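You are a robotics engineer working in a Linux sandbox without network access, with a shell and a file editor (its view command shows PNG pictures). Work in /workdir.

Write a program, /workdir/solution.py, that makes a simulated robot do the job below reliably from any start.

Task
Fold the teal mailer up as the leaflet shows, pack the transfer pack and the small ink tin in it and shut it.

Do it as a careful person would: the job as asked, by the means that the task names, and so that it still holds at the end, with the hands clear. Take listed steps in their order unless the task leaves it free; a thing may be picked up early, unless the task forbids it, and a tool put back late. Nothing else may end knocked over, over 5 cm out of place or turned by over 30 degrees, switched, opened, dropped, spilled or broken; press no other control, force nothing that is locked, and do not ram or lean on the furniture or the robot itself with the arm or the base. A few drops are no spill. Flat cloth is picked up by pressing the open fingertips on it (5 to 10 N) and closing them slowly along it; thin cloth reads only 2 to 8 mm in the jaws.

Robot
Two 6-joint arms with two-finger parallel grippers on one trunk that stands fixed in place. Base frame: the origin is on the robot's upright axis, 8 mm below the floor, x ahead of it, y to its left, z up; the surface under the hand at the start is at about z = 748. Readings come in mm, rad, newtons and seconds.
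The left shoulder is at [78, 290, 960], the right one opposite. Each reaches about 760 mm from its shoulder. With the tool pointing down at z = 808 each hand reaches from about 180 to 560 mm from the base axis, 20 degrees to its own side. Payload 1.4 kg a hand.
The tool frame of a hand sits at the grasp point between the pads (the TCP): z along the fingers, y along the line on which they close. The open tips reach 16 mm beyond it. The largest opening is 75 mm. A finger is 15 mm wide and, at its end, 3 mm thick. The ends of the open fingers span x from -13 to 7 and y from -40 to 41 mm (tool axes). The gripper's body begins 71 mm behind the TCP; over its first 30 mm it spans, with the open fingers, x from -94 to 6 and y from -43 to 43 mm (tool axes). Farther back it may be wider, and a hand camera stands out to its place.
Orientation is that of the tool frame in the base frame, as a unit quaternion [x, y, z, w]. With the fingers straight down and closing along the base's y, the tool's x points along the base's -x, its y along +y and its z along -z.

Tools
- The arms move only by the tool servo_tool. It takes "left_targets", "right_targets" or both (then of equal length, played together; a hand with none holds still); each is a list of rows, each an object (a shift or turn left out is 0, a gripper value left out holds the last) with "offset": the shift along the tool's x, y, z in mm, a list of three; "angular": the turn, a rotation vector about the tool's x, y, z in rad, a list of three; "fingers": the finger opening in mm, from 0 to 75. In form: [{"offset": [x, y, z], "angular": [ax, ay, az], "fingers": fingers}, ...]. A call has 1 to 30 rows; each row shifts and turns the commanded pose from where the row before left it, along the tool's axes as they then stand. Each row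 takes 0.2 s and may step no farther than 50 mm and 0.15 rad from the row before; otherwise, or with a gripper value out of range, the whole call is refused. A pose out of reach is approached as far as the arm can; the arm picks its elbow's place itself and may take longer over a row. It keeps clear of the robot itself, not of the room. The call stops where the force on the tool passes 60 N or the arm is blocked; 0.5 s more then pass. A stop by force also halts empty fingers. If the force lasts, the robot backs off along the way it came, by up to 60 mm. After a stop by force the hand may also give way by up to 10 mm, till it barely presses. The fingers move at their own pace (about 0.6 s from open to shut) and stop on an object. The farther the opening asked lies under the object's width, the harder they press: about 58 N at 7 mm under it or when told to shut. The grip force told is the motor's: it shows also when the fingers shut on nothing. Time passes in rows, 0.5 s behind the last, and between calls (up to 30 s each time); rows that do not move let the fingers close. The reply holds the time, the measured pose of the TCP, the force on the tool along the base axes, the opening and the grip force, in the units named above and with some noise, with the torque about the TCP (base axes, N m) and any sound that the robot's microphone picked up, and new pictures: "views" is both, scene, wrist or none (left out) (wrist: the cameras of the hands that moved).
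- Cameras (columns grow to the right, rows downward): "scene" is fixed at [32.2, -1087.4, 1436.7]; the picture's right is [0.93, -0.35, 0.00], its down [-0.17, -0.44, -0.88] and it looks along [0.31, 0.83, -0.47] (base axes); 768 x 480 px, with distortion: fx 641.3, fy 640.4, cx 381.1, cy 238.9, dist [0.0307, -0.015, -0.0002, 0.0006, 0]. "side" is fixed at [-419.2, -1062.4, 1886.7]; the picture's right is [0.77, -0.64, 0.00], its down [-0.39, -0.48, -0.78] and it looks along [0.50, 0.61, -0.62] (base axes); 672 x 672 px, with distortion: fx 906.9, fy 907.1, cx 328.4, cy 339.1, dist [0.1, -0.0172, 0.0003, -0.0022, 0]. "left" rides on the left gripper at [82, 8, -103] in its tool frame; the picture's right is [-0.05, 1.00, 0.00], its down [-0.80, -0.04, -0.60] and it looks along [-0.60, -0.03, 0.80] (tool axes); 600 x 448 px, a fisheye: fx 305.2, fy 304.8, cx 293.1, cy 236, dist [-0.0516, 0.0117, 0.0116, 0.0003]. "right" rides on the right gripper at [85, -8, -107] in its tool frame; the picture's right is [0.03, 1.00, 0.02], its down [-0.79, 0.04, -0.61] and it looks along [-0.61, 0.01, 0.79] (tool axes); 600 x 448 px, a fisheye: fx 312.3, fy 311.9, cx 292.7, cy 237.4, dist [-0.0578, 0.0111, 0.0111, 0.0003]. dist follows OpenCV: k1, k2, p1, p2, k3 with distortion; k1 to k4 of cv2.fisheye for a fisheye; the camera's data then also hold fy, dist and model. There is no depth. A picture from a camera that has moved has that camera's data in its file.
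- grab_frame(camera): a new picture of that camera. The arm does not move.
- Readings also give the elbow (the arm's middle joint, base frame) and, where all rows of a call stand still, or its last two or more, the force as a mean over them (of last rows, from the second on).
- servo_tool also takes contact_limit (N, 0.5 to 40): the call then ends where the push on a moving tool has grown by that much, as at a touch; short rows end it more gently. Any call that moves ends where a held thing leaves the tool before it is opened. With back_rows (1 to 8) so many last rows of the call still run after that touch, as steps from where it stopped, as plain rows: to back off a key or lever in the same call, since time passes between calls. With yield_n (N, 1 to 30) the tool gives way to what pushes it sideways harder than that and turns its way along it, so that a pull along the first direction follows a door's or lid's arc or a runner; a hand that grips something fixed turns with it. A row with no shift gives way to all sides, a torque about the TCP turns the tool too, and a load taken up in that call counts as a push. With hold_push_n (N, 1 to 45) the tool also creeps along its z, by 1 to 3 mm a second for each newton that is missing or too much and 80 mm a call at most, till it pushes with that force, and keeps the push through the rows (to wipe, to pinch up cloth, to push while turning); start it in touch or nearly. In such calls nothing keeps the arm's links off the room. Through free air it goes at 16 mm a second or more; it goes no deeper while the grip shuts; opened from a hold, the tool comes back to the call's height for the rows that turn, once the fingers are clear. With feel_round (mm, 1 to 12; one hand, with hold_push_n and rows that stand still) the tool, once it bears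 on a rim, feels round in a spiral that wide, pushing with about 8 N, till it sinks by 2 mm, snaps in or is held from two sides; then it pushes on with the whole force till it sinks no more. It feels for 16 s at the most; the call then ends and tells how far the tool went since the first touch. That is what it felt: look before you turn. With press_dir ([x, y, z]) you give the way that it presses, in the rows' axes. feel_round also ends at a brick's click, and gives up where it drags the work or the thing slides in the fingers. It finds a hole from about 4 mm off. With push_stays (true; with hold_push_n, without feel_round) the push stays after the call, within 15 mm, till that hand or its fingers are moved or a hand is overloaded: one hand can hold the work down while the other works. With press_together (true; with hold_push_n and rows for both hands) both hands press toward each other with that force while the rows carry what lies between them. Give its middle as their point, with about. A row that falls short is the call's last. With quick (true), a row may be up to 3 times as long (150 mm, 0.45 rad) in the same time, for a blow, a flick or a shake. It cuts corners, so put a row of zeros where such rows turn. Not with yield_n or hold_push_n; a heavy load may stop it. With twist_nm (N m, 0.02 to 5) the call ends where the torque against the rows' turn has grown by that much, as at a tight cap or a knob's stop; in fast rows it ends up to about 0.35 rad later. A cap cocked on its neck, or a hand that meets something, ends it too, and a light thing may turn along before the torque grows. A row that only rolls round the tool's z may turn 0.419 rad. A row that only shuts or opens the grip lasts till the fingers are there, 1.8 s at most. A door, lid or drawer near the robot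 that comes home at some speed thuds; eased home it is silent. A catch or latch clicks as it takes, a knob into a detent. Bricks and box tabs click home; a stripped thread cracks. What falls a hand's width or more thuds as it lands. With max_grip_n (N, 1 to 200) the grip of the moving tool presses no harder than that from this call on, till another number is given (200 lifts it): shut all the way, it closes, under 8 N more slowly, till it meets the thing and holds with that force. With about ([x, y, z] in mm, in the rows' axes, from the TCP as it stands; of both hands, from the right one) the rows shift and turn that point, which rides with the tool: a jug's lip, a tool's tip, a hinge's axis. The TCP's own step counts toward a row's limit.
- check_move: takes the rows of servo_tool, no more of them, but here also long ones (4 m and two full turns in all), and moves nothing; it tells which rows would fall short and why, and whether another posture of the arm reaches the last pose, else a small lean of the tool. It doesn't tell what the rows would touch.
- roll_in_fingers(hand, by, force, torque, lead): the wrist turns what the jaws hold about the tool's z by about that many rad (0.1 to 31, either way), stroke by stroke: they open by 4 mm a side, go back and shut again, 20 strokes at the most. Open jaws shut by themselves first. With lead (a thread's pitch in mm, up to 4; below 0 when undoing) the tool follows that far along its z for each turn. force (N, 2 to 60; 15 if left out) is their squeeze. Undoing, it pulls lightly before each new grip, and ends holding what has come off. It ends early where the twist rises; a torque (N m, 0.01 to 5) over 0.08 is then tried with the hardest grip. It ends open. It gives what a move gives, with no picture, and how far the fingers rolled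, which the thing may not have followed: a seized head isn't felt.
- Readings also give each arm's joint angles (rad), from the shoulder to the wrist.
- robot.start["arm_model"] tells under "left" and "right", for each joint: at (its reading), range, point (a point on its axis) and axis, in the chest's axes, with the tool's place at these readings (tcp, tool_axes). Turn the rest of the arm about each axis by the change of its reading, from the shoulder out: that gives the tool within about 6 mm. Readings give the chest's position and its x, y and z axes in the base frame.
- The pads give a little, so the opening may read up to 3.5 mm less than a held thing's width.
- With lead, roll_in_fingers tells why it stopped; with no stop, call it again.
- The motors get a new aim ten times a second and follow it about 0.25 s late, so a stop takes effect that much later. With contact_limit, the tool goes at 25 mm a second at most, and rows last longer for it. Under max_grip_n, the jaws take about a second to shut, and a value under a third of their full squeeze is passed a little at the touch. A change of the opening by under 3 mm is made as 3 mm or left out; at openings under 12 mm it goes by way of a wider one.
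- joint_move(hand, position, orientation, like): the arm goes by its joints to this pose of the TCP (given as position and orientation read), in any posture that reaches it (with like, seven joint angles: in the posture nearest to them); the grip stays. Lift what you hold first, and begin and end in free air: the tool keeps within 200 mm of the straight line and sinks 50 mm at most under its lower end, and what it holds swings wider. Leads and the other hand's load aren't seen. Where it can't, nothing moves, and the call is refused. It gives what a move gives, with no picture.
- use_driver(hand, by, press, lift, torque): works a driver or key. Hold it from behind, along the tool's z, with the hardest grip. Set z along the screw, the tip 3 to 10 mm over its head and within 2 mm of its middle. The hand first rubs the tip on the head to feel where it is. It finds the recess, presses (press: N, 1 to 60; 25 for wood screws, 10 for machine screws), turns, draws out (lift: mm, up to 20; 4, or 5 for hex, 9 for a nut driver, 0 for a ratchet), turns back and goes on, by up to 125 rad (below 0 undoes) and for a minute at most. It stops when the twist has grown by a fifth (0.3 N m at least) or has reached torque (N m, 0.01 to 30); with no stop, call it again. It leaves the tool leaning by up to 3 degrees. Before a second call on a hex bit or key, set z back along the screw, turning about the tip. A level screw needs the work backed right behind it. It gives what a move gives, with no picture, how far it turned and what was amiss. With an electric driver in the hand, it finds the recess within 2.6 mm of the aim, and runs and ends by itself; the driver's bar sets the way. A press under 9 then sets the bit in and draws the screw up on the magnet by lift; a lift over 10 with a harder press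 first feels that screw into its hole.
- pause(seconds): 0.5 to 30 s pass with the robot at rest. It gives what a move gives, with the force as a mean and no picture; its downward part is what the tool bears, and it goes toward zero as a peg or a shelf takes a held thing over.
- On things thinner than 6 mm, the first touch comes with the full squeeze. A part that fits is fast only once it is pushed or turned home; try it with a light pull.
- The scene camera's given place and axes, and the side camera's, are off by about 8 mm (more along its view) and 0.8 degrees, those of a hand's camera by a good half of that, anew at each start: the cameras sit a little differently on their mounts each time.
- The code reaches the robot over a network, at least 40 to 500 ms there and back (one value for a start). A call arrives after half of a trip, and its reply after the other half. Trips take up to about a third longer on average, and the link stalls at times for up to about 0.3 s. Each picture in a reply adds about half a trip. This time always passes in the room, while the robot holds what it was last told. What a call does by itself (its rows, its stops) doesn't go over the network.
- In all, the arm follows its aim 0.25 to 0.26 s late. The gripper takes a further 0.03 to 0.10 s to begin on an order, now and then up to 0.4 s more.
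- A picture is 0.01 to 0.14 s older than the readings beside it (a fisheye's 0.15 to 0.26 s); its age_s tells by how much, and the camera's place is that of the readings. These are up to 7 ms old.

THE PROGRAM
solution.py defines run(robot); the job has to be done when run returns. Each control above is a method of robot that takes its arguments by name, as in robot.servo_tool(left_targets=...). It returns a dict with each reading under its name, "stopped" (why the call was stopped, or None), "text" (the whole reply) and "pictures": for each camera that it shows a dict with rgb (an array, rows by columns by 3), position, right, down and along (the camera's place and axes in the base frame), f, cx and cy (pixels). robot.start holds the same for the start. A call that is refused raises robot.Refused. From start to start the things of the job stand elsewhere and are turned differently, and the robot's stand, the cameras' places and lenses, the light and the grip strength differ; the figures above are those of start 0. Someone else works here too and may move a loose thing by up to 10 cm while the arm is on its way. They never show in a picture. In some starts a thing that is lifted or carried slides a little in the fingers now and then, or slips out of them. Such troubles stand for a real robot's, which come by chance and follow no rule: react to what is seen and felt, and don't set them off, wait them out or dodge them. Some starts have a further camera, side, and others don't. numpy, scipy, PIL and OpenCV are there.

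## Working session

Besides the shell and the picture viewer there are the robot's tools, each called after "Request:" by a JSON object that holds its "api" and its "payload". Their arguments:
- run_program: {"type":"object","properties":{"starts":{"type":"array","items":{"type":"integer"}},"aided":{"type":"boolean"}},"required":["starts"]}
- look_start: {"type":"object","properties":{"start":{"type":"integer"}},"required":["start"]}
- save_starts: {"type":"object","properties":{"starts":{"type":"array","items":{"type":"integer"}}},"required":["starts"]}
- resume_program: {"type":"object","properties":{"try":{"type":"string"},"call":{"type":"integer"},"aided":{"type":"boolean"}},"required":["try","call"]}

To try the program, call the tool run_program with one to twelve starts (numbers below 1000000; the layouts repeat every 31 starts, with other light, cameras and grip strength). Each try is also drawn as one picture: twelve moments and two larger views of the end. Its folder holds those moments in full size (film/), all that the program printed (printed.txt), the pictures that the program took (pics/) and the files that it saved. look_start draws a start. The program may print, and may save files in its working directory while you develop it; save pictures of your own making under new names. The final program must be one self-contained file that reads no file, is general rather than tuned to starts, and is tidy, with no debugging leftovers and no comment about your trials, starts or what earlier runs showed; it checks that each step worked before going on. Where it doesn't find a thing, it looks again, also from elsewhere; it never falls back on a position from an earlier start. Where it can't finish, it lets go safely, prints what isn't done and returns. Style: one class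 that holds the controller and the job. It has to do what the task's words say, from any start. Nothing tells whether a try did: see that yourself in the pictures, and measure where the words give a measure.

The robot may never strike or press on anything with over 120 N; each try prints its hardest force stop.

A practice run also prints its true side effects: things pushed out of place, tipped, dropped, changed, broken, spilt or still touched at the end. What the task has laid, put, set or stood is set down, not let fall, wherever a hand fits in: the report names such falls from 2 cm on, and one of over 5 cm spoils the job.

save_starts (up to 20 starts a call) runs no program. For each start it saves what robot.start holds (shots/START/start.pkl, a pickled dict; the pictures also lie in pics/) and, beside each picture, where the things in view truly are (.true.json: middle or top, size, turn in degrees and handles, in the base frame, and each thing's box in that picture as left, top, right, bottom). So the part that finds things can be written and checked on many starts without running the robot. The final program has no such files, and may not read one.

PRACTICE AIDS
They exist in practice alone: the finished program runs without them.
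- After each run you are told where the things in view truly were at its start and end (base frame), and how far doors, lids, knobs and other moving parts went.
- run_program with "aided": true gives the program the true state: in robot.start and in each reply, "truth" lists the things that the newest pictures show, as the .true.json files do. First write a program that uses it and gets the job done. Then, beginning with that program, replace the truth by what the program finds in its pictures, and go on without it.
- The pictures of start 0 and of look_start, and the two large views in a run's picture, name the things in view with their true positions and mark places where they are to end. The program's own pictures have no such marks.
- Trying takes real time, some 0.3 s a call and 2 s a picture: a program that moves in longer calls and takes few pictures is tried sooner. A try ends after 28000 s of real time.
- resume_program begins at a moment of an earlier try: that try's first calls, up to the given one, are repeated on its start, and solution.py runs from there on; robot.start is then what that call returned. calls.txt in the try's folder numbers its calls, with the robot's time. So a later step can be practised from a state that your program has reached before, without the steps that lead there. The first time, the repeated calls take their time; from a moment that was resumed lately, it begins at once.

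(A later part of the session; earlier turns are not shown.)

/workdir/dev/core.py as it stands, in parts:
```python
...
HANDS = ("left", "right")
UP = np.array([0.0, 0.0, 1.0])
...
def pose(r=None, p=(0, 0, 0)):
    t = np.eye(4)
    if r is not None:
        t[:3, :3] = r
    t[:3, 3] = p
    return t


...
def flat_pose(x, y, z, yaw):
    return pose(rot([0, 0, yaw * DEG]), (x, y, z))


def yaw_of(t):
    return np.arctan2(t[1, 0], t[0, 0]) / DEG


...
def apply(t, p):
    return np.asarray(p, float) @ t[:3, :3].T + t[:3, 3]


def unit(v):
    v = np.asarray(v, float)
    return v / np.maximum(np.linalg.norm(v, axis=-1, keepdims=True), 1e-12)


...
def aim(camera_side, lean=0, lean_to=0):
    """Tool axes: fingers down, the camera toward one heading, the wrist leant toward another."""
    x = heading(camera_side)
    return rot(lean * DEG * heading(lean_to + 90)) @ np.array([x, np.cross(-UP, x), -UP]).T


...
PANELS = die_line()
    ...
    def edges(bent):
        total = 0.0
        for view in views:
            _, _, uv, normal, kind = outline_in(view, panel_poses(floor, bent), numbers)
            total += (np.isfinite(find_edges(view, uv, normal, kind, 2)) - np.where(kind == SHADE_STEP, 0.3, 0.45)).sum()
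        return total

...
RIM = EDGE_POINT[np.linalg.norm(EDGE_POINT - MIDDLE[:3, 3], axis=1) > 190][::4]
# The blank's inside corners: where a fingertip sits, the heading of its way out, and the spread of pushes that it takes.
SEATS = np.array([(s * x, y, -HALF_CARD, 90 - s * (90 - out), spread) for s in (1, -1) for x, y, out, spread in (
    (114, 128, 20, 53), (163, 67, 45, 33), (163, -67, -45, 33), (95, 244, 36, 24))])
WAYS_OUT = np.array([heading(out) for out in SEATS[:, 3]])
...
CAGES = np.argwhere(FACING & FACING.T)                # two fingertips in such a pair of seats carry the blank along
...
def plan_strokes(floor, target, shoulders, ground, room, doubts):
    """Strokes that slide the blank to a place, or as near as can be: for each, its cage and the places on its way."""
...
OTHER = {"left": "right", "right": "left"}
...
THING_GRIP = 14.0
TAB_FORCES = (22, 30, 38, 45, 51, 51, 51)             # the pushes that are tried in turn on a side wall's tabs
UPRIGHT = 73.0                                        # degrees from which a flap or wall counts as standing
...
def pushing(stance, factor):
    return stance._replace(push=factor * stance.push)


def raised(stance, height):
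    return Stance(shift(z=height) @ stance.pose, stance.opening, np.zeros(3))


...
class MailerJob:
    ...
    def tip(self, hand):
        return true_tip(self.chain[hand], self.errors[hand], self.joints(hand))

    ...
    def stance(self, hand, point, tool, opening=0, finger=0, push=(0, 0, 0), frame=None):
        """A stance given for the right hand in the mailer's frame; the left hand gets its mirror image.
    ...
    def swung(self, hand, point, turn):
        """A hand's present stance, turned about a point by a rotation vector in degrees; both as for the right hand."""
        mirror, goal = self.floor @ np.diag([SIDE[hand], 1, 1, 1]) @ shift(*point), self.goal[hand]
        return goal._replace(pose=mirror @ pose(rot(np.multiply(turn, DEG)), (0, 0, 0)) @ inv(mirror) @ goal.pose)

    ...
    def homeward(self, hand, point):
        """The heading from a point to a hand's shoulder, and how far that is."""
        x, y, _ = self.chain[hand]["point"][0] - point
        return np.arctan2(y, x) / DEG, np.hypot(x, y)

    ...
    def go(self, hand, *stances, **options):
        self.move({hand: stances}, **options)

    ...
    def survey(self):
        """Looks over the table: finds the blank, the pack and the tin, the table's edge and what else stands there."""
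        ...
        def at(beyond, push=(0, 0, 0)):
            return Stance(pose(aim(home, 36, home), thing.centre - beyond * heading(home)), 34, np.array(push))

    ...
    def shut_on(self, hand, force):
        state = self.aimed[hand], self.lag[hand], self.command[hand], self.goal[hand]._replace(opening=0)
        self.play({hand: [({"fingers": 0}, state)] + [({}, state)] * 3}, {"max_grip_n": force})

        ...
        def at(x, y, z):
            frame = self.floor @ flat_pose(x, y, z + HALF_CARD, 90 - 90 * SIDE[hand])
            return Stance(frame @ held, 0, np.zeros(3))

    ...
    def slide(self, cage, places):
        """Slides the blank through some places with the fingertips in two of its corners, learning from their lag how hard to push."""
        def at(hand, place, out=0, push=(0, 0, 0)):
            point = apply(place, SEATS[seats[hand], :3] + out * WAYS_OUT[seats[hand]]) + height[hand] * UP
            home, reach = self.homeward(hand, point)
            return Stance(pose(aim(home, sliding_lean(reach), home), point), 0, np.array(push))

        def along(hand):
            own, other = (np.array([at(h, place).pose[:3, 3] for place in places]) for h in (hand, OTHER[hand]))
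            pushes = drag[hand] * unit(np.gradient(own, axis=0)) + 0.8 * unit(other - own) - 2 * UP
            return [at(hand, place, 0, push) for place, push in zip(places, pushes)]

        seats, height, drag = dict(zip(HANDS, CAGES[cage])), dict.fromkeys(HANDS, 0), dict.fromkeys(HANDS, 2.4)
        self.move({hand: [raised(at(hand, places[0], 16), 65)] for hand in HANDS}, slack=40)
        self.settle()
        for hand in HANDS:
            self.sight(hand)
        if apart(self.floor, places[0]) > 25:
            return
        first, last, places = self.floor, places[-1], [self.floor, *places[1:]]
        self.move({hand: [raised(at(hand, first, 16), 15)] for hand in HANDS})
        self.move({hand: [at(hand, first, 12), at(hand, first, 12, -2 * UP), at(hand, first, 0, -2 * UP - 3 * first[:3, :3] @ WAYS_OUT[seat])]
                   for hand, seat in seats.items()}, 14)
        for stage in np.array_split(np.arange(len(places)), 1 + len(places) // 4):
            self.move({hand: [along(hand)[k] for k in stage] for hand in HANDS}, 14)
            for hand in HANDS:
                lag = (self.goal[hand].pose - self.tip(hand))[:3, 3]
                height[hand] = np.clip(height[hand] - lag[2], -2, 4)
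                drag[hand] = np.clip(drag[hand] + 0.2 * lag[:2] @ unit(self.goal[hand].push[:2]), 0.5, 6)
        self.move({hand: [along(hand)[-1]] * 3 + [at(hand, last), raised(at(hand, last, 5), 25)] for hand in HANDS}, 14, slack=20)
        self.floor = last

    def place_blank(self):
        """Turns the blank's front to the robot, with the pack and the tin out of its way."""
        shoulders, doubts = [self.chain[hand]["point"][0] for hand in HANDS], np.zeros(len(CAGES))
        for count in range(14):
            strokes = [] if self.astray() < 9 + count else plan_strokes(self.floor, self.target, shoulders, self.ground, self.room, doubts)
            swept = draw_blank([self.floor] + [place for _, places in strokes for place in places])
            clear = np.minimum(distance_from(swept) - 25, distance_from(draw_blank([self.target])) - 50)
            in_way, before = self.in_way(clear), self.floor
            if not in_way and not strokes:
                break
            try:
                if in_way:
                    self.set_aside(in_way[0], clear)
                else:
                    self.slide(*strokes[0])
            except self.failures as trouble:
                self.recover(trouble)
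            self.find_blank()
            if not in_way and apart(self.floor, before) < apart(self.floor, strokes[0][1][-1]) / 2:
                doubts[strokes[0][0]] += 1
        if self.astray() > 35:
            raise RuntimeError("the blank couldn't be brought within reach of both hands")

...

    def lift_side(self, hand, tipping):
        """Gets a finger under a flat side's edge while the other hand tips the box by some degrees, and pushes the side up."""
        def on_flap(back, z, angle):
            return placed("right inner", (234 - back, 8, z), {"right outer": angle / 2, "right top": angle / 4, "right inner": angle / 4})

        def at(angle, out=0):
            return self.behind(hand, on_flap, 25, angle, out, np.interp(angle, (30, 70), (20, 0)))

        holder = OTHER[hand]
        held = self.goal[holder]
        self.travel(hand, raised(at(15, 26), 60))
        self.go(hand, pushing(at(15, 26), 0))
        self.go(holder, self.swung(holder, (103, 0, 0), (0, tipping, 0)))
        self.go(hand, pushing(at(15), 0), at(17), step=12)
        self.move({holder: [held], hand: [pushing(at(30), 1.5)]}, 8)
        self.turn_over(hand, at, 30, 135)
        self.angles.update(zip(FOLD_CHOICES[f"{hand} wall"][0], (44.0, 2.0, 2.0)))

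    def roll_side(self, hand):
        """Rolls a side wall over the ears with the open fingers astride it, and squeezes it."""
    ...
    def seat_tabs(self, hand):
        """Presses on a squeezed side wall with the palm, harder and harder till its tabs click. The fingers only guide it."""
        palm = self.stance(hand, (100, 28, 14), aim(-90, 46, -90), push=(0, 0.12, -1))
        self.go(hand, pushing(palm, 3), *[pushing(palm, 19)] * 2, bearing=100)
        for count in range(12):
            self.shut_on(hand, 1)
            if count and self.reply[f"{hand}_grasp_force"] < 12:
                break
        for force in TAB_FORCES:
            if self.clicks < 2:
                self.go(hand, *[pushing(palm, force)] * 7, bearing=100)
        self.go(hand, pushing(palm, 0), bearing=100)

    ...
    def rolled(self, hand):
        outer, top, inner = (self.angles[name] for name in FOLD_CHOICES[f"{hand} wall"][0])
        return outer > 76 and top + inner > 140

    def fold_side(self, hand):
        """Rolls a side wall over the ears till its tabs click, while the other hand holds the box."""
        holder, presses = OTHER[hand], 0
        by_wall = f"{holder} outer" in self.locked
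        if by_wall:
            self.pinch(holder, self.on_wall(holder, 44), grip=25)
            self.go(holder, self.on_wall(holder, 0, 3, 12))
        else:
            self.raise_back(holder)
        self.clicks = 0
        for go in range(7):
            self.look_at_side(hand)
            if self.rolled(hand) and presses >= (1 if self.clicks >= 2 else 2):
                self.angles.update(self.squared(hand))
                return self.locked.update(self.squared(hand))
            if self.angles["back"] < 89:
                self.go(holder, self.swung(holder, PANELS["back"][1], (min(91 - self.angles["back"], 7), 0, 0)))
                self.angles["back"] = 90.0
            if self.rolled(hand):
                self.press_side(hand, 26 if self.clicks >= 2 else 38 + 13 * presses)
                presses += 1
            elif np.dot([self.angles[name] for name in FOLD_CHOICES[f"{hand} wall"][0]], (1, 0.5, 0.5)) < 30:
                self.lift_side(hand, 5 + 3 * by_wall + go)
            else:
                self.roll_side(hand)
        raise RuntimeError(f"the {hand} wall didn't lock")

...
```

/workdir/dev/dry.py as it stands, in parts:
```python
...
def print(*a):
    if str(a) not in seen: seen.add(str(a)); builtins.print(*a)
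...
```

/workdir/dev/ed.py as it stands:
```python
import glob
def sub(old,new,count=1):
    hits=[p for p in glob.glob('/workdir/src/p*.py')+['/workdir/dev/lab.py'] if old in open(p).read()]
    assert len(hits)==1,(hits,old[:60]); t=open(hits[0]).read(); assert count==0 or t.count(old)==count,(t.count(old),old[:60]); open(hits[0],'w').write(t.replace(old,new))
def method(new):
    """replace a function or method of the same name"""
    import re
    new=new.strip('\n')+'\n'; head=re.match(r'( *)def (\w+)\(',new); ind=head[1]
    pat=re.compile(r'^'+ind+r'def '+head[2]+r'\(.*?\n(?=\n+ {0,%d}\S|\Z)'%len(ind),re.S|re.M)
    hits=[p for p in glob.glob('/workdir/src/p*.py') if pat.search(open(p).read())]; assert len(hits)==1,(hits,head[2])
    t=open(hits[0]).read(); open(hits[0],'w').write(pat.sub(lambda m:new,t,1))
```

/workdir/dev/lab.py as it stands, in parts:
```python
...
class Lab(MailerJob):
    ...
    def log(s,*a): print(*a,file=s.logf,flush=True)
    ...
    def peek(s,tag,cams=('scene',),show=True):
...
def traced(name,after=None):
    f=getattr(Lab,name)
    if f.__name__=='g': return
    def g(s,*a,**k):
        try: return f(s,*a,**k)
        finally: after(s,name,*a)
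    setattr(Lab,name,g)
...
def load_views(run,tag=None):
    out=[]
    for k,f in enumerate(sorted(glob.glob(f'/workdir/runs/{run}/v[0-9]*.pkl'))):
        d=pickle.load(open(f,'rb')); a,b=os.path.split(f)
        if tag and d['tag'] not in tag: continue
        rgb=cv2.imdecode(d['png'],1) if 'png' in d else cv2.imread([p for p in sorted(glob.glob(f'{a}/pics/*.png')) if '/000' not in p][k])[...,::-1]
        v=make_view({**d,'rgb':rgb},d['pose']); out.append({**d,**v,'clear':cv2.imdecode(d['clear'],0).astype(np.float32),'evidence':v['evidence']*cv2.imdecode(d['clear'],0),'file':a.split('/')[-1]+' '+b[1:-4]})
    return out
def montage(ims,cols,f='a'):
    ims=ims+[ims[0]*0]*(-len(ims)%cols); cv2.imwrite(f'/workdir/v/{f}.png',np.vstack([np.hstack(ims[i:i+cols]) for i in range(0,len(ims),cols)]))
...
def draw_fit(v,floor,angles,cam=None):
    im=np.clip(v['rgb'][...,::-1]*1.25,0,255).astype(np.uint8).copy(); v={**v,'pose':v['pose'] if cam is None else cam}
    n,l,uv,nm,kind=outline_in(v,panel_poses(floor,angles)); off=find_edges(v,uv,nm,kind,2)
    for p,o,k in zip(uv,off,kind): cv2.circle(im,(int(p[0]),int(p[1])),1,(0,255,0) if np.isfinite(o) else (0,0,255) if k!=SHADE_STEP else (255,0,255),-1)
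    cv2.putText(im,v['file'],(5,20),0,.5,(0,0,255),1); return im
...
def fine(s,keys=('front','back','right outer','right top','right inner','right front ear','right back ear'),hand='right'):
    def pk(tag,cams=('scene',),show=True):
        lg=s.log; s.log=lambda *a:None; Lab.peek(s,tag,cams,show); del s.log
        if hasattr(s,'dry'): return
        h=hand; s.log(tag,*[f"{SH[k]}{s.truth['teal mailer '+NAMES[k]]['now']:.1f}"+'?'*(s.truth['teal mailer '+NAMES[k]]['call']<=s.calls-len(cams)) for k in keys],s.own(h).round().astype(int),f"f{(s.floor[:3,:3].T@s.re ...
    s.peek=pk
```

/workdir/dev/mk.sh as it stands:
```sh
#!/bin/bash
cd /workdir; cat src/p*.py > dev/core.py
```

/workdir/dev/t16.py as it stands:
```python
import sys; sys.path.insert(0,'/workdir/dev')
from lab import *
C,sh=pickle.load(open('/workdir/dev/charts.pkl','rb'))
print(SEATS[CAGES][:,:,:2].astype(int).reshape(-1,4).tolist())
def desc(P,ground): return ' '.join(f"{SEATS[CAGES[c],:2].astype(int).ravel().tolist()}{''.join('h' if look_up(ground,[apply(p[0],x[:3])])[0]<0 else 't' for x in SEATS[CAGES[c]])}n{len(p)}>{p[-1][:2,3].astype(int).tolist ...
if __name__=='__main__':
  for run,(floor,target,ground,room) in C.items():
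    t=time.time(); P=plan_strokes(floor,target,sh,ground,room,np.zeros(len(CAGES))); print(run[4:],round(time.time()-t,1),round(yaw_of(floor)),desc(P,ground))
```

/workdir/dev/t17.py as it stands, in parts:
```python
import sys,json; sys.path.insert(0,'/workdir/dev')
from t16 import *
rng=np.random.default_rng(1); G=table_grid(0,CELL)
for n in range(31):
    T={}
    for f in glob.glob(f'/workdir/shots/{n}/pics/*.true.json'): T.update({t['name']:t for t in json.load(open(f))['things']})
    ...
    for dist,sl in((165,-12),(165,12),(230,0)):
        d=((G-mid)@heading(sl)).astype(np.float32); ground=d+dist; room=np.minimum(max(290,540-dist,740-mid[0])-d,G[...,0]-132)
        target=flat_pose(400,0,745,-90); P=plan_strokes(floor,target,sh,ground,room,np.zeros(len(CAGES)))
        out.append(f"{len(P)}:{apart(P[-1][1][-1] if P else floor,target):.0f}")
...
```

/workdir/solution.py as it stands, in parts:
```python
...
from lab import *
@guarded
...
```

```bash
cd /workdir && ./S 4
```

```text
## 113_start11 set_aside =[338 21]166 set_aside =[338 21]166 slide6>[378 -58]-169 =[376 -63]-168 slide14>[392 -15]-90 =[380 -12]-95 slide14>[392 -15]-90 =[384 -20]-94 (flat ok) >fold_side R @362 B=91 lid=-41 Lbe=87 Lw=85 Rbe=90 lift_side click, click tabs@45 roll_side @399 Lbe=93 Ro=90 Rt=82 Ri=97 Rw=85 press_side @407 Rt=86 Ri=93 @413 Rfe=90 >fold_side L lift_side @439 Lw=94 ERR Lw-8 KEY stopped in row 17 (L) L the tool click, click tabs@19 roll_side @456 Lfe=90 Lo=90 Lt=81 Li=98 ERR Lt-7 Lw-8 press_side @464 Lt=89 Li=91 ERR Lt-12 Lw-8 @470 Lbe=90 ERR Rt+6 Ri-6 >pack pack >put_in pack @486 ERR Rt+6 Ri-6 filled 6704 [-28 -1 10] [385 -65 7] @490 ERR Rt+6 Ri-6 >pack tin >put_in tin @506 ERR Rt+6 Ri-6 filled 9088 [-28 -2 10] [56 -1 10] @510 ERR Rt+6 Ri-6 >shut L @525 lid=4 tuck=63 Rw=89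 | box[7 1] ERR Rt+6 Ri-6 @537 ERR Rt+6 Ri-6
The mailer is folded, packed and shut. 
## 113_start20 rake set_aside =[510 14]40 slide8>[463 -93]5 =[475 -90]8 slide10>[400 0]-90 =[561 -36]-21
Giving up: the blank couldn't be brought within reach of both hands. Not done: bring the mailer within reach; crease the lid's left wing; crease the lid's right wing; raise the front wall; turn the left front ear in; turn the right front ear in; turn the left back ear in; turn the right back ear in; roll the right wall over the ears; roll the left wall over the ears; put the transfer pack in; put the small ink tin in; shut the lid. 
## 113_start33 set_aside =[361 121]-89 slide14>[392 -15]-90 =[393 -9]-91 (flat ok) >fold_side R @320 B=91 lid=-40 Lbe=88 Lw=90 Rbe=89 ERR Lbe+5 lift_side @337 F=88 ERR Lbe+5 click, click tabs@45 roll_side @357 Ro=90 Rt=84 Ri=96 ERR Rt+6 press_side @365 Rt=87 Ri=92 ERR Rt-7 @371 Rfe=90 >fold_side L @380 Rw=88 lift_side @397 Lw=96 | box[0 4] ERR Lw-5 click, click tabs@19 roll_side @413 Lfe=90 Lo=90 Lt=84 Li=95 ERR Lt-6 Lw-5 press_side @421 Lt=88 Li=91 ERR Lt-10 Lw-5 >pack pack >put_in pack filled 7552 [-29 -2 10] [318 79 8] >pack tin >put_in tin filled 10048 [-29 -2 10] [57 -2 11] >shut L @482 lid=4 tuck=64
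The mailer is folded, packed and shut. 
## 113_start9 set_aside =[429 74]167 slide15>[388 68]-148 =[416 74]-153 slide14>[392 0]-90 =[380 1]-94 >calibrate >L wing >R wing @143 Lw=95 >lift_front R TROUBLE 168 the R hand can't reach [281 -120 767] ['lift_front:1469', 'plan:895', 'posture:877'] f@178 Rfe=34 f@182 >bring_back >lift_front R @204 F=22 >raise_front R @219 F=48 @228 Rfe=-0 @244 F=88 Lfe=-37 Rfe=-37 >turn_ear L @249 Rw=95 @258 Lfe=7 >turn_ear L @272 Lfe=85 >turn_ear R @286 Rfe=7 >turn_ear R @300 Rfe=85 >L back ear @322 Lbe=93 >R back ear @344 Rbe=93 >fold_side R @364 B=92 lid=-41 Lbe=90 Lw=84 Rbe=89 ERR F-6 lift_side @381 ERR F-7 click, click tabs@51 roll_side @402 Rfe=90 Rt=84 Ri=96 ERR Rt+6 press_side @410 Ro=90 ERR Rt+5 @416 ERR Rt+6 Ri-6 >fold_side L @425 Rw=89 ERR Rt+6 Ri-7 lift_side @442 Lw=95 ERR Lw-9 Rt+6 Ri-7 click, click tabs@19 roll_side @458 Lfe=90 Lo=90 Lt=84 Li=95 ERR Lt+6 Lw-9 Rt+6 Ri-7 press_side @466 Lt=90 Li=90 ERR Lw-9 Rt+6 Ri-7 @472 ERR Rt+8 Ri-8 >pack pack >put_in pack @488 ERR Rt+8 Ri-8 filled 6608 [-30 -1 11] [354 35 7] @492 ERR Rt+8 Ri-8 >pack tin >put_in tin TROUBLE 550 the tin wasn't found ['put_in:1282', 'pick:1194', 'nearer_hand:1270', 'search:1108'] f@560 | box[1 6] ERR Rt+8 Ri-8 f@564 ERR Rt+8 Ri-8 filled 6336 [-30 -1 11] [354 35 7] >put_in tin TROUBLE 600 the tin wasn't found ['put_in:1279', 'nearer_hand:1270', 'search:1108']
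SystemError('too many troubles') RuntimeError("the small ink tin wasn't found") [('run', 12), ('run', 1859), ('work', 1852), ('_attempt', 129), ('attempt', 1837), ('pack', 1791), ('_attempt', 129), ('attempt', 1842), ('_recover', 133)] 
```

```bash
cd /workdir && grep -h "fold_side" runs/095_start27/log.txt | head -5 | cut -c1-150; cat > dev/p.py <<'E'
import sys; sys.path.insert(0,'/workdir/dev')
from lab import *
@guarded
def run(robot):
    s=Lab(robot,'113_start9/c381'); hand='right'
    fine(s,('front','back','right outer','right top','right inner','right front ear','right back ear'))
    def seat(self,h):
        palm = self.stance(hand, (100, 28, 14), aim(-90, 46, -90), push=(0, .12, -1))
        self.go(hand, pushing(palm, 3), *[pushing(palm, 19)] * 2, bearing=100)
        for _ in range(3): s.shut_on(hand,1)
        s.peek('a',('scene','right','left'))
        s.auto=('scene','left')
        self.go(hand, *[pushing(palm, 26)] * 7, bearing=100)
        for k in range(3):
            self.go('left', *[self.swung('left', PANELS["back"][1], (-2, 0, 0))]*7)
        for side in (4,-4):
            if s.clicks<2: self.go(hand, *[self.stance(hand, (100, 28, 14), aim(-90, 46, -90), push=(side, 3, -26))] * 7, bearing=20)
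        for F in (32,38,44):
            if s.clicks<2: self.go(hand, *[pushing(palm, F)] * 7, bearing=100)
        s.auto=None
        self.go(hand, pushing(palm, 0), bearing=100)
    Lab.seat_tabs=seat
    s.roll_side(hand)
E
cp dev/p.py solution.py; python3 dev/dry.py | grep -v card; cat /tmp/dry/err.txt 2>/dev/null; rm -f /tmp/dry/err.txt
```

```text
>> fold_side right
fold_side 336 B=91 lid=-40 Lbe=89 Rbe=89 | box[0 1] yaw0   
fold_side 350  | box[1 4] yaw0   
fold_side 361 Ro=90 Rt=89 | box[0 0] yaw-0   
fold_side 366  | box[ 0 -1] yaw0  ERR Rt-17 
dry done
```

Request:
{"api": "resume_program", "payload": {"try": "113_start9", "call": 381, "aided": true}}

```text
start 9: the program ran to its end; ended at 647 s after 26 calls; force stops 0; side effects: order box left back ear is still touched; picture: runs/114_start9/film.png
truly, at the start (base frame, mm): teal mailer middle [436.0, 75.0, 742.0], turned 167.0 degrees; transfer pack middle [453.0, 284.0, 750.0], turned 33.0 degrees; teal mailer inside top [435.0, 71.0, 744.0], turned 167.0 degrees; small ink tin middle [438.0, -354.0, 749.0], turned -6.0 degrees; teal mailer right lid wing middle [282.0, -80.0, 742.0], turned to 0.0 degrees (shut 90.0, open 0.0); teal mailer tuck flap middle [375.0, -191.0, 742.0], turned to -0.0 degrees (shut 90.0, open 0.0); teal mailer lid middle [395.0, -105.0, 742.0], turned to -0.0 degrees (shut 90.0, open 0.0); teal mailer right back ear middle [291.0, 14.0, 742.0], turned to 0.0 degrees (shut 90.0, open 0.0); teal mailer back wall middle [415.0, -16.0, 742.0], turned to -0.0 degrees (shut 90.0, open 0.0); teal mailer left lid wing middle [507.0, -132.0, 742.0], turned to 0.0 degrees (shut 90.0, open 0.0); teal mailer right outer wall middle [304.0, 105.0, 742.0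], turned to 0.0 degrees (shut 90.0, open 0.0); teal mailer right wall top middle [271.0, 112.0, 742.0], turned to 0.0 degrees (shut 90.0, open 0.0); teal mailer left back ear middle [540.0, -43.0, 742.0], turned to 0.0 degrees (shut 90.0, open 0.0); teal mailer right inner wall middle [237.0, 120.0, 742.0], turned to 0.0 degrees (shut 90.0, open 0.0); teal mailer right front ear middle [332.0, 192.0, 742.0], turned to -0.0 degrees (shut 90.0, open 0.0); teal mailer left outer wall middle [568.0, 44.0, 742.0], turned to 0.0 degrees (shut 90.0, open 0.0)
truly, at the end (base frame, mm): teal mailer middle [399.0, -1.0, 742.0], turned -91.0 degrees; transfer pack middle [455.0, 366.0, 750.0], turned 10.0 degrees; teal mailer inside top [403.0, -1.0, 744.0], turned -91.0 degrees; small ink tin middle [438.0, -354.0, 749.0], turned -6.0 degrees; teal mailer left back ear middle [436.0, 98.0, 774.0], turned to 90.8 degrees (shut 90.0, open 0.0); teal mailer right wall top middle [397.0, -101.0, 806.0], turned to 79.7 degrees (shut 90.0, open 0.0); teal mailer left outer wall middle [400.0, 134.0, 743.0], turned to 0.7 degrees (shut 90.0, open 0.0); teal mailer left front ear middle [365.0, 102.0, 774.0], turned to 85.0 degrees (shut 90.0, open 0.0); teal mailer right front ear middle [362.0, -101.0, 774.0], turned to 89.5 degrees (shut 90.0, open 0.0); teal mailer right inner wall middle [397.0, -97.0, 776.0], turned to 99.5 degrees (shut 90.0, open 0.0); teal mailer right outer wall middle [397.0, -104.0, 774.0], turned to 89.6 degrees (shut 90.0, open 0.0); teal mailer left wall top middle [401.0, 169.0, 743.0], turned to 0.3 degrees (shut 90.0, open 0.0); teal mailer right back ear middle [433.0, -101.0, 774.0], turned to 89.5 degrees (shut 90.0, open 0.0); teal mailer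 left lid wing middle [488.0, 92.0, 866.0], turned to 84.1 degrees (shut 90.0, open 0.0); teal mailer back wall middle [462.0, -2.0, 774.0], turned to 87.0 degrees (shut 90.0, open 0.0); teal mailer left inner wall middle [401.0, 203.0, 744.0], turned to 0.0 degrees (shut 90.0, open 0.0)
truly, parts that move: teal mailer right lid wing turns from 90 (shut) to 0 (open) degrees: 0 at the start, 0 to 172 on the way, 94.8 at the end; teal mailer tuck flap turns from 90 (shut) to 0 (open) degrees: -0 at the start, -0 to 1.4 on the way, 1.4 at the end; teal mailer lid turns from 90 (shut) to 0 (open) degrees: -0 at the start, -43.2 to 0.2 on the way, -40.5 at the end; teal mailer right back ear turns from 90 (shut) to 0 (open) degrees: 0 at the start, 0 to 172 on the way, 89.5 at the end; teal mailer back wall turns from 90 (shut) to 0 (open) degrees: -0 at the start, -0 to 92.2 on the way, 87 at the end; teal mailer left lid wing turns from 90 (shut) to 0 (open) degrees: 0 at the start, 0 to 172 on the way, 84.1 at the end; teal mailer right outer wall turns from 90 (shut) to 0 (open) degrees: 0 at the start, 0 to 90.5 on the way, 89.6 at the end; teal mailer right wall top turns from 90 (shut) to 0 (open) degrees: 0 at the start, 0 to 80.8 on the way, 79.7 at the end
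```

```bash
cd /workdir && ./L
```

```text
114_start9
a F86.1? B91.4 Ro90.0 Rt67.3 Ri112.7 Rfe89.6 Rbe89.6 [101 23 12] f[-1 -4 24] w9 g6
1 seat F86.1? B91.4 Ro89.9 Rt69.6 Ri112.7? Rfe89.6 Rbe89.6 [102 21 8] f[-2 -6 29] w9 g5
2 seat F86.1? B91.0 Ro89.8 Rt76.2 Ri112.7? Rfe89.5 Rbe89.6 [101 22 9] f[-3 -6 28] w9 g5
 KEY heard click, click
3 seat F86.1? B89.0 Ro89.7 Rt80.2 Ri112.7? Rfe89.5 Rbe89.6 [101 22 10] f[-2 -8 27] w9 g5
4 seat F87.7 B87.0 Ro89.7 Rt80.7 Ri112.7? Rfe89.5 Rbe89.5 [101 22 10] f[-1 -7 27] w9 g5
```

```bash
cd /workdir && python3 - <<'E'
import sys; sys.path.insert(0,'/workdir/dev')
from ed import *
sub("TAB_FORCES = (22, 30, 38, 45, 51, 51, 51)","TAB_FORCES = (24, 26, 30, 38, 45, 51, 51)")
sub('''        for force in TAB_FORCES:
            if self.clicks < 2:
                self.go(hand, *[pushing(palm, force)] * 7, bearing=100)
''','''        for count, force in enumerate(TAB_FORCES):
            if self.clicks >= 2:
                break
            if count < 3 and not self.locked:
                self.swing_back(OTHER[hand], -2)    # held leaning in, the back wall jams the inner wall
            self.go(hand, *[pushing(palm, force)] * 7, bearing=100)
''')
sub('''                self.go(holder, self.swung(holder, PANELS["back"][1], (min(91 - self.angles["back"], 7), 0, 0)))
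                self.angles["back"] = 90.0
''','''                self.swing_back(holder, min(91 - self.angles["back"], 7))
''')
sub('''if self.angles["back"] < 89:''','''if self.angles["back"] < 89 and not self.rolled(hand):''')
sub('''    def lift_side(self, hand, tipping):''','''    def swing_back(self, hand, by):
        """Turns the held back wall inward by some degrees."""
        self.go(hand, self.swung(hand, PANELS["back"][1], (by, 0, 0)))
        self.angles["back"] += by

    def lift_side(self, hand, tipping):''')
E
cat runs/113_start20/calls.txt | sed -n '45,74p' | tr '\n' ';'; cat > /tmp/a.py <<'E'
import sys; sys.path.insert(0,'/workdir/dev')
from lab import *
V=[v for v in load_views('113_start20') if v['tag']=='slide']
ims=[draw_fit(v,v['floor'],v['angles']) for v in V[2:]]
F=sorted(glob.glob('/workdir/runs/113_start20/film/*')); print([f[-12:] for f in F])
ims+=[cv2.resize(cv2.imread(f),(600,448)) for f in F[8:12]]
montage(ims,3)
E
cd /tmp; python3 a.py
```

```text
45 74.7 s servo_tool;46 76.7 s servo_tool;47 78.2 s servo_tool;48 80.3 s servo_tool;49 83.3 s servo_tool;50 84.5 s pause;51 84.7 s grab_frame;52 85.4 s grab_frame;53 90.7 s servo_tool;54 91.9 s pause;55 92.1 s grab_frame;56 92.7 s grab_frame;57 94.3 s servo_tool;58 96.0 s servo_tool;59 98.4 s servo_tool;60 100.9 s servo_tool;61 103.4 s servo_tool;62 105.4 s servo_tool;63 107.4 s servo_tool;64 109.3 s servo_tool;65 111.6 s servo_tool;66 114.5 s servo_tool;67 115.8 s pause;68 116.0 s grab_frame;69 117.0 s grab_frame;70 119.9 s servo_tool;71 121.8 s servo_tool;72 123.0 s joint_move;73 125.2 s servo_tool;74 126.4 s joint_move;['lm/00_0s.png', 'm/01_11s.png', 'm/02_22s.png', 'm/03_36s.png', 'm/04_49s.png', 'm/05_61s.png', 'm/06_67s.png', 'm/07_78s.png', 'm/08_91s.png', '/09_103s.png', '/10_116s.png',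 '/11_126s.png']
```

View /workdir/v/a.png

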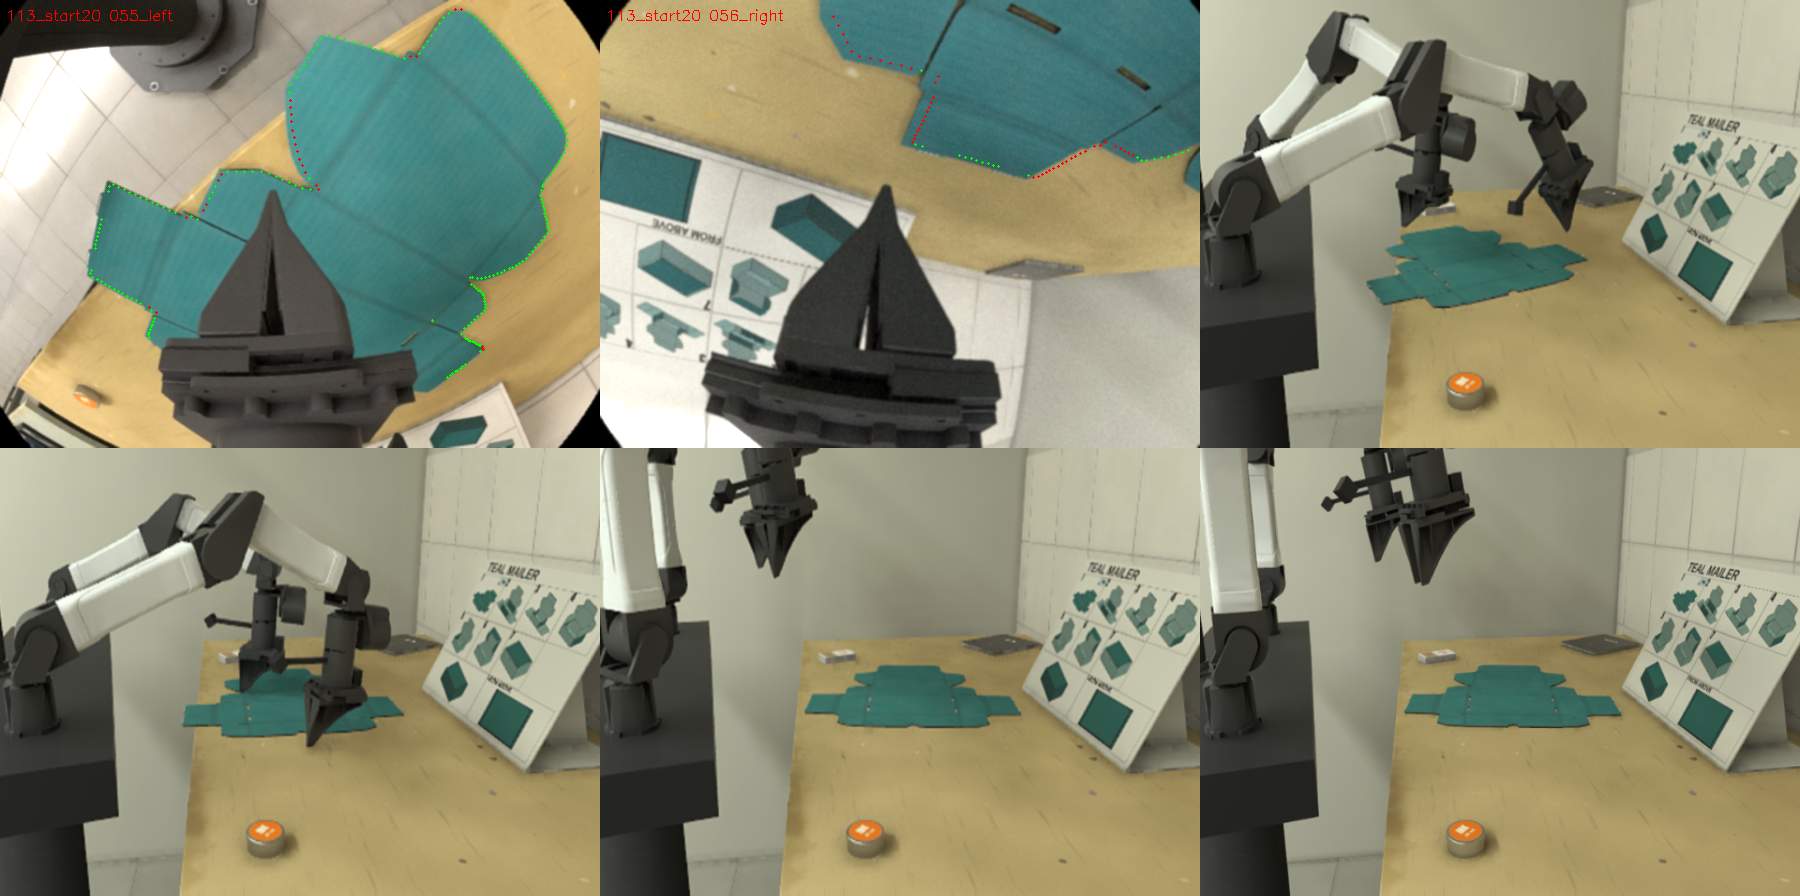

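```bash
cd /workdir && cat > dev/place.py <<'E'
import sys; sys.path.insert(0,'/workdir/dev')
from lab import *
@guarded
def run(robot):
    def short(s,name,*a): s.log({'slide':f"slide{a and a[0]}>{s.floor[:2,3].astype(int)}{yaw_of(s.floor):.0f}",'find_blank':f"={s.floor[:2,3].astype(int)}{yaw_of(s.floor):.0f}"}.get(name,name))
    for n in('slide','find_blank','set_aside','rake'): traced(n,short)
    mv=Lab.move
    def move(s,*a,**k):
        mv(s,*a,**k); f=sys._getframe(1)
        if f.f_code.co_name=='slide' and s.goal['left'].push.any():
            L=f.f_locals; o=[]
            for h in HANDS:
                e=(s.tip(h)-s.goal[h].pose)[:3,3]; d=unit((s.goal[OTHER[h]].pose-s.goal[h].pose)[:3,3]); u=unit(s.goal[h].push*[1,1,0])
                o.append(f"{h[0]} r{s.homeward(h,s.goal[h].pose[:3,3])[1]:.0f} lag{-e@u:.0f} in{e@d:.0f} z{e[2]+L['height'][h]:.1f} d{L['drag'][h]:.1f}")
            s.log(*o)
    Lab.move=move
    s=Lab(robot); s.survey(); s.place_blank()
E
cp dev/place.py solution.py; python3 dev/dry.py 20 | grep -v card; cat /tmp/dry/err.txt 2>/dev/null; rm -f /tmp/dry/err.txt
```

```text
20 rake dry done
```

Request:
{"api": "run_program", "payload": {"starts": [20], "aided": true}}

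```text
start 20: the program ran to its end; ended at 116 s after 69 calls; force stops 0; side effects: none; picture: runs/115_start20/film.png
truly, at the start (base frame, mm): teal mailer middle [537.0, 21.0, 749.0], turned 37.0 degrees; transfer pack middle [614.0, 258.0, 756.0], turned -97.0 degrees; teal mailer inside top [535.0, 24.0, 751.0], turned 37.0 degrees; small ink tin middle [340.0, -474.0, 757.0], turned 35.0 degrees; teal mailer tuck flap middle [372.0, 237.0, 749.0], turned to -0.0 degrees (shut 90.0, open 0.0); teal mailer lid middle [425.0, 168.0, 749.0], turned to -0.0 degrees (shut 90.0, open 0.0); teal mailer right lid wing middle [517.0, 238.0, 749.0], turned to 0.0 degrees (shut 90.0, open 0.0); teal mailer left lid wing middle [333.0, 98.0, 749.0], turned to 0.0 degrees (shut 90.0, open 0.0); teal mailer left inner wall middle [375.0, -103.0, 749.0], turned to 0.0 degrees (shut 90.0, open 0.0)
truly, at the end (base frame, mm): teal mailer middle [589.0, -31.0, 749.0], turned -21.0 degrees; transfer pack middle [513.0, 380.0, 756.0], turned -170.0 degrees; teal mailer inside top [590.0, -28.0, 751.0], turned -21.0 degrees; small ink tin middle [340.0, -474.0, 757.0], turned 35.0 degrees; teal mailer left inner wall middle [398.0, 40.0, 750.0], turned to 0.2 degrees (shut 90.0, open 0.0); teal mailer left front ear middle [437.0, -72.0, 749.0], turned to 0.0 degrees (shut 90.0, open 0.0); teal mailer left wall top middle [430.0, 28.0, 749.0], turned to 0.1 degrees (shut 90.0, open 0.0); teal mailer left outer wall middle [462.0, 16.0, 749.0], turned to 0.0 degrees (shut 90.0, open 0.0); teal mailer left back ear middle [502.0, 99.0, 749.0], turned to 0.1 degrees (shut 90.0, open 0.0); teal mailer left lid wing middle [546.0, 183.0, 750.0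], turned to 0.9 degrees (shut 90.0, open 0.0); teal mailer front wall middle [556.0, -118.0, 749.0], turned to 0.1 degrees (shut 90.0, open 0.0); teal mailer back wall middle [621.0, 56.0, 749.0], turned to -0.0 degrees (shut 90.0, open 0.0)
truly, parts that move: teal mailer tuck flap turns from 90 (shut) to 0 (open) degrees: -0 at the start, -0 to 0.1 on the way, 0.1 at the end; teal mailer lid turns from 90 (shut) to 0 (open) degrees: -0 at the start, -0.5 to -0 on the way, -0.5 at the end; teal mailer right lid wing turns from 90 (shut) to 0 (open) degrees: 0 at the start, 0 to 0.1 on the way, 0.1 at the end; teal mailer left lid wing turns from 90 (shut) to 0 (open) degrees: 0 at the start, 0 to 0.9 on the way, 0.9 at the end; teal mailer left inner wall turns from 90 (shut) to 0 (open) degrees: 0 at the start, 0 to 0.2 on the way, 0.2 at the end; teal mailer left back ear turns from 90 (shut) to 0 (open) degrees: 0 at the start, 0 to 0.1 on the way, 0.1 at the end; teal mailer back wall turns from 90 (shut) to 0 (open) degrees: -0 at the start, -0.1 to 0.3 on the way, -0 at the end; teal mailer left wall top turns from 90 (shut) to 0 (open) degrees: 0 at the start, -0.1 to 0.1 on the way, 0.1 at the end
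RuntimeError("the blank couldn't be brought within reach of both hands") '' [('run', 17), ('place_blank', 1357)]
```

```bash
cd /workdir && ./L
```

```text
115_start20
rake
set_aside
=[510 16]40
l r365 lag3 in-3 z0.5 d2.4 r r400 lag-7 in7 z-3.4 d2.4
l r406 lag12 in-6 z6.3 d2.4 r r363 lag6 in5 z3.3 d2.4
l r468 lag-14 in0 z6.2 d4.7 r r313 lag-7 in-8 z4.6 d3.5
l r496 lag3 in-4 z6.8 d1.9 r r278 lag2 in-4 z5.0 d2.1
slide8>[463 -92]5
=[473 -90]9
l r396 lag1 in-1 z-0.9 d2.4 r r605 lag-2 in2 z-1.6 d2.4
l r391 lag-1 in0 z0.4 d2.4 r r568 lag3 in3 z-1.6 d2.4
l r401 lag3 in3 z0.3 d2.2 r r504 lag-5 in4 z-6.2 d3.0
l r429 lag5 in2 z0.8 d2.8 r r432 lag-6 in6 z-5.7 d2.1
l r448 lag-3 in3 z0.9 d3.9 r r367 lag-5 in3 z-4.9 d1.0
l r480 lag15 in6 z0.9 d3.3 r r319 lag-3 in4 z-4.6 d0.5
l r503 lag-8 in-9 z0.4 d6.0 r r305 lag-5 in5 z-4.9 d0.5
slide10>[400 0]-90
=[563 -36]-21
RuntimeError("the blank couldn't be brought within reach of both hands") '' [('run', 17), ('place_blank', 1357)]
```

```bash
cd /workdir && python3 - <<'E'
import sys; sys.path.insert(0,'/workdir/dev')
from ed import *
sub('''# The blank's inside corners: where a fingertip sits, the heading of its way out, and the spread of pushes that it takes.''',
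'''# Where a fingertip can sit, the heading of its way out, and the spread of pushes that it takes:
# in the blank's inside corners and, less surely, at its straight edges.''')
sub("(95, 244, 36, 24))])","(95, 244, 36, 24),\n    (45, -130, -90, 13), (45, 307, 90, 13), (163, -88, 0, 5), (152, 199, 0, 5))])")
sub('''        self.move({hand: [raised(at(hand, first, 16), 15)] for hand in HANDS})
        self.move({hand: [at(hand, first, 12), at(hand, first, 12, -2 * UP), at(hand, first, 0, -2 * UP - 3 * first[:3, :3] @ WAYS_OUT[seat])]
                   for hand, seat in seats.items()}, 14)
''','''        self.move({hand: [raised(at(hand, first, 15), 18)] for hand in HANDS})
        self.move({hand: [at(hand, first, 15, -force * UP) for force in (0, 7, 7)] for hand in HANDS}, 14)
        height = {hand: (self.tip(hand) - self.goal[hand].pose)[2, 3] for hand in HANDS}
        self.move({hand: [at(hand, first, 15, -3 * UP), at(hand, first, 0, -3 * UP - 5 * first[:3, :3] @ WAYS_OUT[seat])]
                   for hand, seat in seats.items()}, 6)
''')
sub("0.8 * unit(other - own) - 2 * UP","1.8 * unit(other - own) - 3 * UP")
sub("dict.fromkeys(HANDS, 2.4)","dict.fromkeys(HANDS, 3.0)")
sub("height[hand] = np.clip(height[hand] - lag[2], -2, 4)","height[hand] -= np.clip(lag[2], -0.7, 3)")
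sub("np.clip(drag[hand] + 0.2 * lag[:2] @ unit(self.goal[hand].push[:2]), 0.5, 6)","np.clip(drag[hand] + 0.12 * lag @ onward(hand)[stage[-1]], 0.5, 8)")
sub('''        def along(hand):
            own, other = (np.array([at(h, place).pose[:3, 3] for place in places]) for h in (hand, OTHER[hand]))
            pushes = drag[hand] * unit(np.gradient(own, axis=0)) + 1.8 * unit(other - own) - 3 * UP
''','''        def way(hand):
            return np.array([apply(place, SEATS[seats[hand], :3]) for place in places])

        def onward(hand):
            return unit(np.gradient(way(hand), axis=0))

        def along(hand):
            pushes = drag[hand] * onward(hand) + 1.8 * unit(way(OTHER[hand]) - way(hand)) - 3 * UP
''')
sub("for hand in HANDS], np.zeros(len(CAGES))","for hand in HANDS], 1.5 * (SEATS[CAGES, 4].min(1) < 20)")
sub("with the fingertips in two of its corners,","with the fingertips in two of its seats,")
E
sed -i "s/u=unit(s.goal\[h\].push\*\[1,1,0\])/u=L['onward'](h)[L.get('stage',[0])[-1]]/" dev/place.py
sed -i "s/np.zeros(len(CAGES))/1.5*(SEATS[CAGES,4].min(1)<20)/" dev/t16.py dev/t17.py
cat >> dev/t16.py <<'E'
  _,target,ground,room=C['095_start20']
  for f in ((563,-36,-21),(600,0,60),(600,0,-90),(580,50,150)): print(f,desc(plan_strokes(flat_pose(*f[:2],745,f[2]),target,sh,ground,room,1.5*(SEATS[CAGES,4].min(1)<20)),ground))
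E
cd /tmp; python3 /workdir/dev/t16.py | tail -n 9 | cut -c1-200; cd /workdir; cp dev/place.py solution.py; python3 dev/dry.py 20 | grep -v card; cat /tmp/dry/err.txt 2>/dev/null; rm -f /tmp/dry/err.txt
```

```text
start20 2.0 37 [95,244,-163,-67]ttn9>[457,-124]7 [-114,128,163,-67]ttn20>[400,0]-90
start27 1.5 -111 [-163,-67,163,67]ttn19>[400,0]-90
start8 2.0 -82 [-163,-67,163,67]ttn3>[400,0]-90
start5 2.1 -63 [-163,-67,163,67]ttn6>[392,0]-90
start19 1.8 146 [163,-67,-95,244]ttn8>[391,25]-179 [-163,-67,114,128]ttn19>[392,0]-90
(563, -36, -21) [-45,307,-45,-130]ttn6>[483,-84]-21 [-163,67,163,-67]ttn15>[400,0]-90
(600, 0, 60) [95,244,-163,-67]ttn12>[461,-107]5 [-114,128,163,-67]ttn20>[400,0]-90
(600, 0, -90) [-163,-88,163,-88]ttn9>[472,0]-90 [-163,67,163,-67]ttn5>[400,0]-90
(580, 50, 150) [114,128,-95,244]ttn9>[429,-6]175 [-163,-67,114,128]ttn17>[419,-47]-105 [-163,67,163,-67]ttn5>[400,0]-90
20 rake dry done
```

Request:
{"api": "run_program", "payload": {"starts": [20], "aided": true}}

```text
start 20: the program ran to its end; ended at 243 s after 150 calls; force stops 0; side effects: none; picture: runs/116_start20/film.png
truly, at the start (base frame, mm): teal mailer middle [537.0, 21.0, 749.0], turned 37.0 degrees; transfer pack middle [614.0, 258.0, 756.0], turned -97.0 degrees; teal mailer inside top [535.0, 24.0, 751.0], turned 37.0 degrees; small ink tin middle [340.0, -474.0, 757.0], turned 35.0 degrees; teal mailer tuck flap middle [372.0, 237.0, 749.0], turned to -0.0 degrees (shut 90.0, open 0.0); teal mailer lid middle [425.0, 168.0, 749.0], turned to -0.0 degrees (shut 90.0, open 0.0); teal mailer right lid wing middle [517.0, 238.0, 749.0], turned to 0.0 degrees (shut 90.0, open 0.0); teal mailer left lid wing middle [333.0, 98.0, 749.0], turned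 to 0.0 degrees (shut 90.0, open 0.0); teal mailer left inner wall middle [375.0, -103.0, 749.0], turned to 0.0 degrees (shut 90.0, open 0.0)
truly, at the end (base frame, mm): teal mailer middle [537.0, 21.0, 749.0], turned 37.0 degrees; transfer pack middle [693.0, 278.0, 756.0], turned -98.0 degrees; teal mailer inside top [535.0, 24.0, 751.0], turned 37.0 degrees; small ink tin middle [340.0, -474.0, 757.0], turned 35.0 degrees; teal mailer right back ear middle [583.0, 171.0, 749.0], turned to 0.0 degrees (shut 90.0, open 0.0); teal mailer right lid wing middle [517.0, 238.0, 749.0], turned to 0.0 degrees (shut 90.0, open 0.0); teal mailer right inner wall middle [700.0, 145.0, 749.0], turned to 0.0 degrees (shut 90.0, open 0.0); teal mailer right wall top middle [672.0, 124.0, 749.0], turned to 0.0 degrees (shut 90.0, open 0.0); teal mailer right outer wall middle [645.0, 103.0, 749.0], turned to 0.0 degrees (shut 90.0, open 0.0); teal mailer back wall middle [481.0, 95.0, 749.0], turned to -0.0 degrees (shut 90.0, open 0.0); teal mailer lid middle [425.0, 168.0, 749.0], turned to -0.0 degrees (shut 90.0, open 0.0); teal mailer right front ear middle [694.0, 25.0, 749.0], turned to -0.0 degrees (shut 90.0, open 0.0); teal mailer tuck flap middle [372.0, 237.0, 749.0], turned to -0.0 degrees (shut 90.0, open 0.0); teal mailer left inner wall middle [375.0, -103.0, 749.0], turned to 0.0 degrees (shut 90.0, open 0.0); teal mailer left wall top middle [402.0, -82.0, 749.0], turned to 0.0 degrees (shut 90.0, open 0.0); teal mailer left outer wall middle [430.0, -61.0, 749.0], turned to 0.0 degrees (shut 90.0, open 0.0)
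truly, parts that move: teal mailer tuck flap turns from 90 (shut) to 0 (open) degrees: -0 at the start, -0 to -0 on the way, -0 at the end; teal mailer lid turns from 90 (shut) to 0 (open) degrees: -0 at the start, -0 to -0 on the way, -0 at the end; teal mailer right lid wing turns from 90 (shut) to 0 (open) degrees: 0 at the start, 0 to 0 on the way, 0 at the end; teal mailer left lid wing turns from 90 (shut) to 0 (open) degrees: 0 at the start, 0 to 0 on the way, 0 at the end; teal mailer left inner wall turns from 90 (shut) to 0 (open) degrees: 0 at the start, 0 to 0 on the way, 0 at the end; teal mailer left back ear turns from 90 (shut) to 0 (open) degrees: 0 at the start, 0 to 0 on the way, 0 at the end; teal mailer back wall turns from 90 (shut) to 0 (open) degrees: -0 at the start, -0 to -0 on the way, -0 at the end; teal mailer left wall top turns from 90 (shut) to 0 (open) degrees: 0 at the start, 0 to 0 on the way, 0 at the end
Trying again: the transfer pack wasn't found under the hand.
Trying again: the transfer pack wasn't found under the hand.
SystemError('too many troubles') RuntimeError("the transfer pack wasn't found under the hand") [('run', 17), ('place_blank', 1361), ('_recover', 133)]
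```

```bash
cd /workdir && ./L
```

```text
116_start20
set_aside
TROUBLE 56 the transfer pack wasn't found under the hand ['place_blank:1357', 'set_aside:1263', 'pick:1210']
=[514 13]37
set_aside
TROUBLE 103 the transfer pack wasn't found under the hand ['place_blank:1357', 'set_aside:1263', 'pick:1210']
=[514 13]37
set_aside
TROUBLE 150 the transfer pack wasn't found under the hand ['place_blank:1357', 'set_aside:1263', 'pick:1210']
Trying again: the transfer pack wasn't found under the hand.
Trying again: the transfer pack wasn't found under the hand.
SystemError('too many troubles') RuntimeError("the transfer pack wasn't found under the hand") [('run', 17), ('place_blank', 1361), ('_recover', 133)]
```

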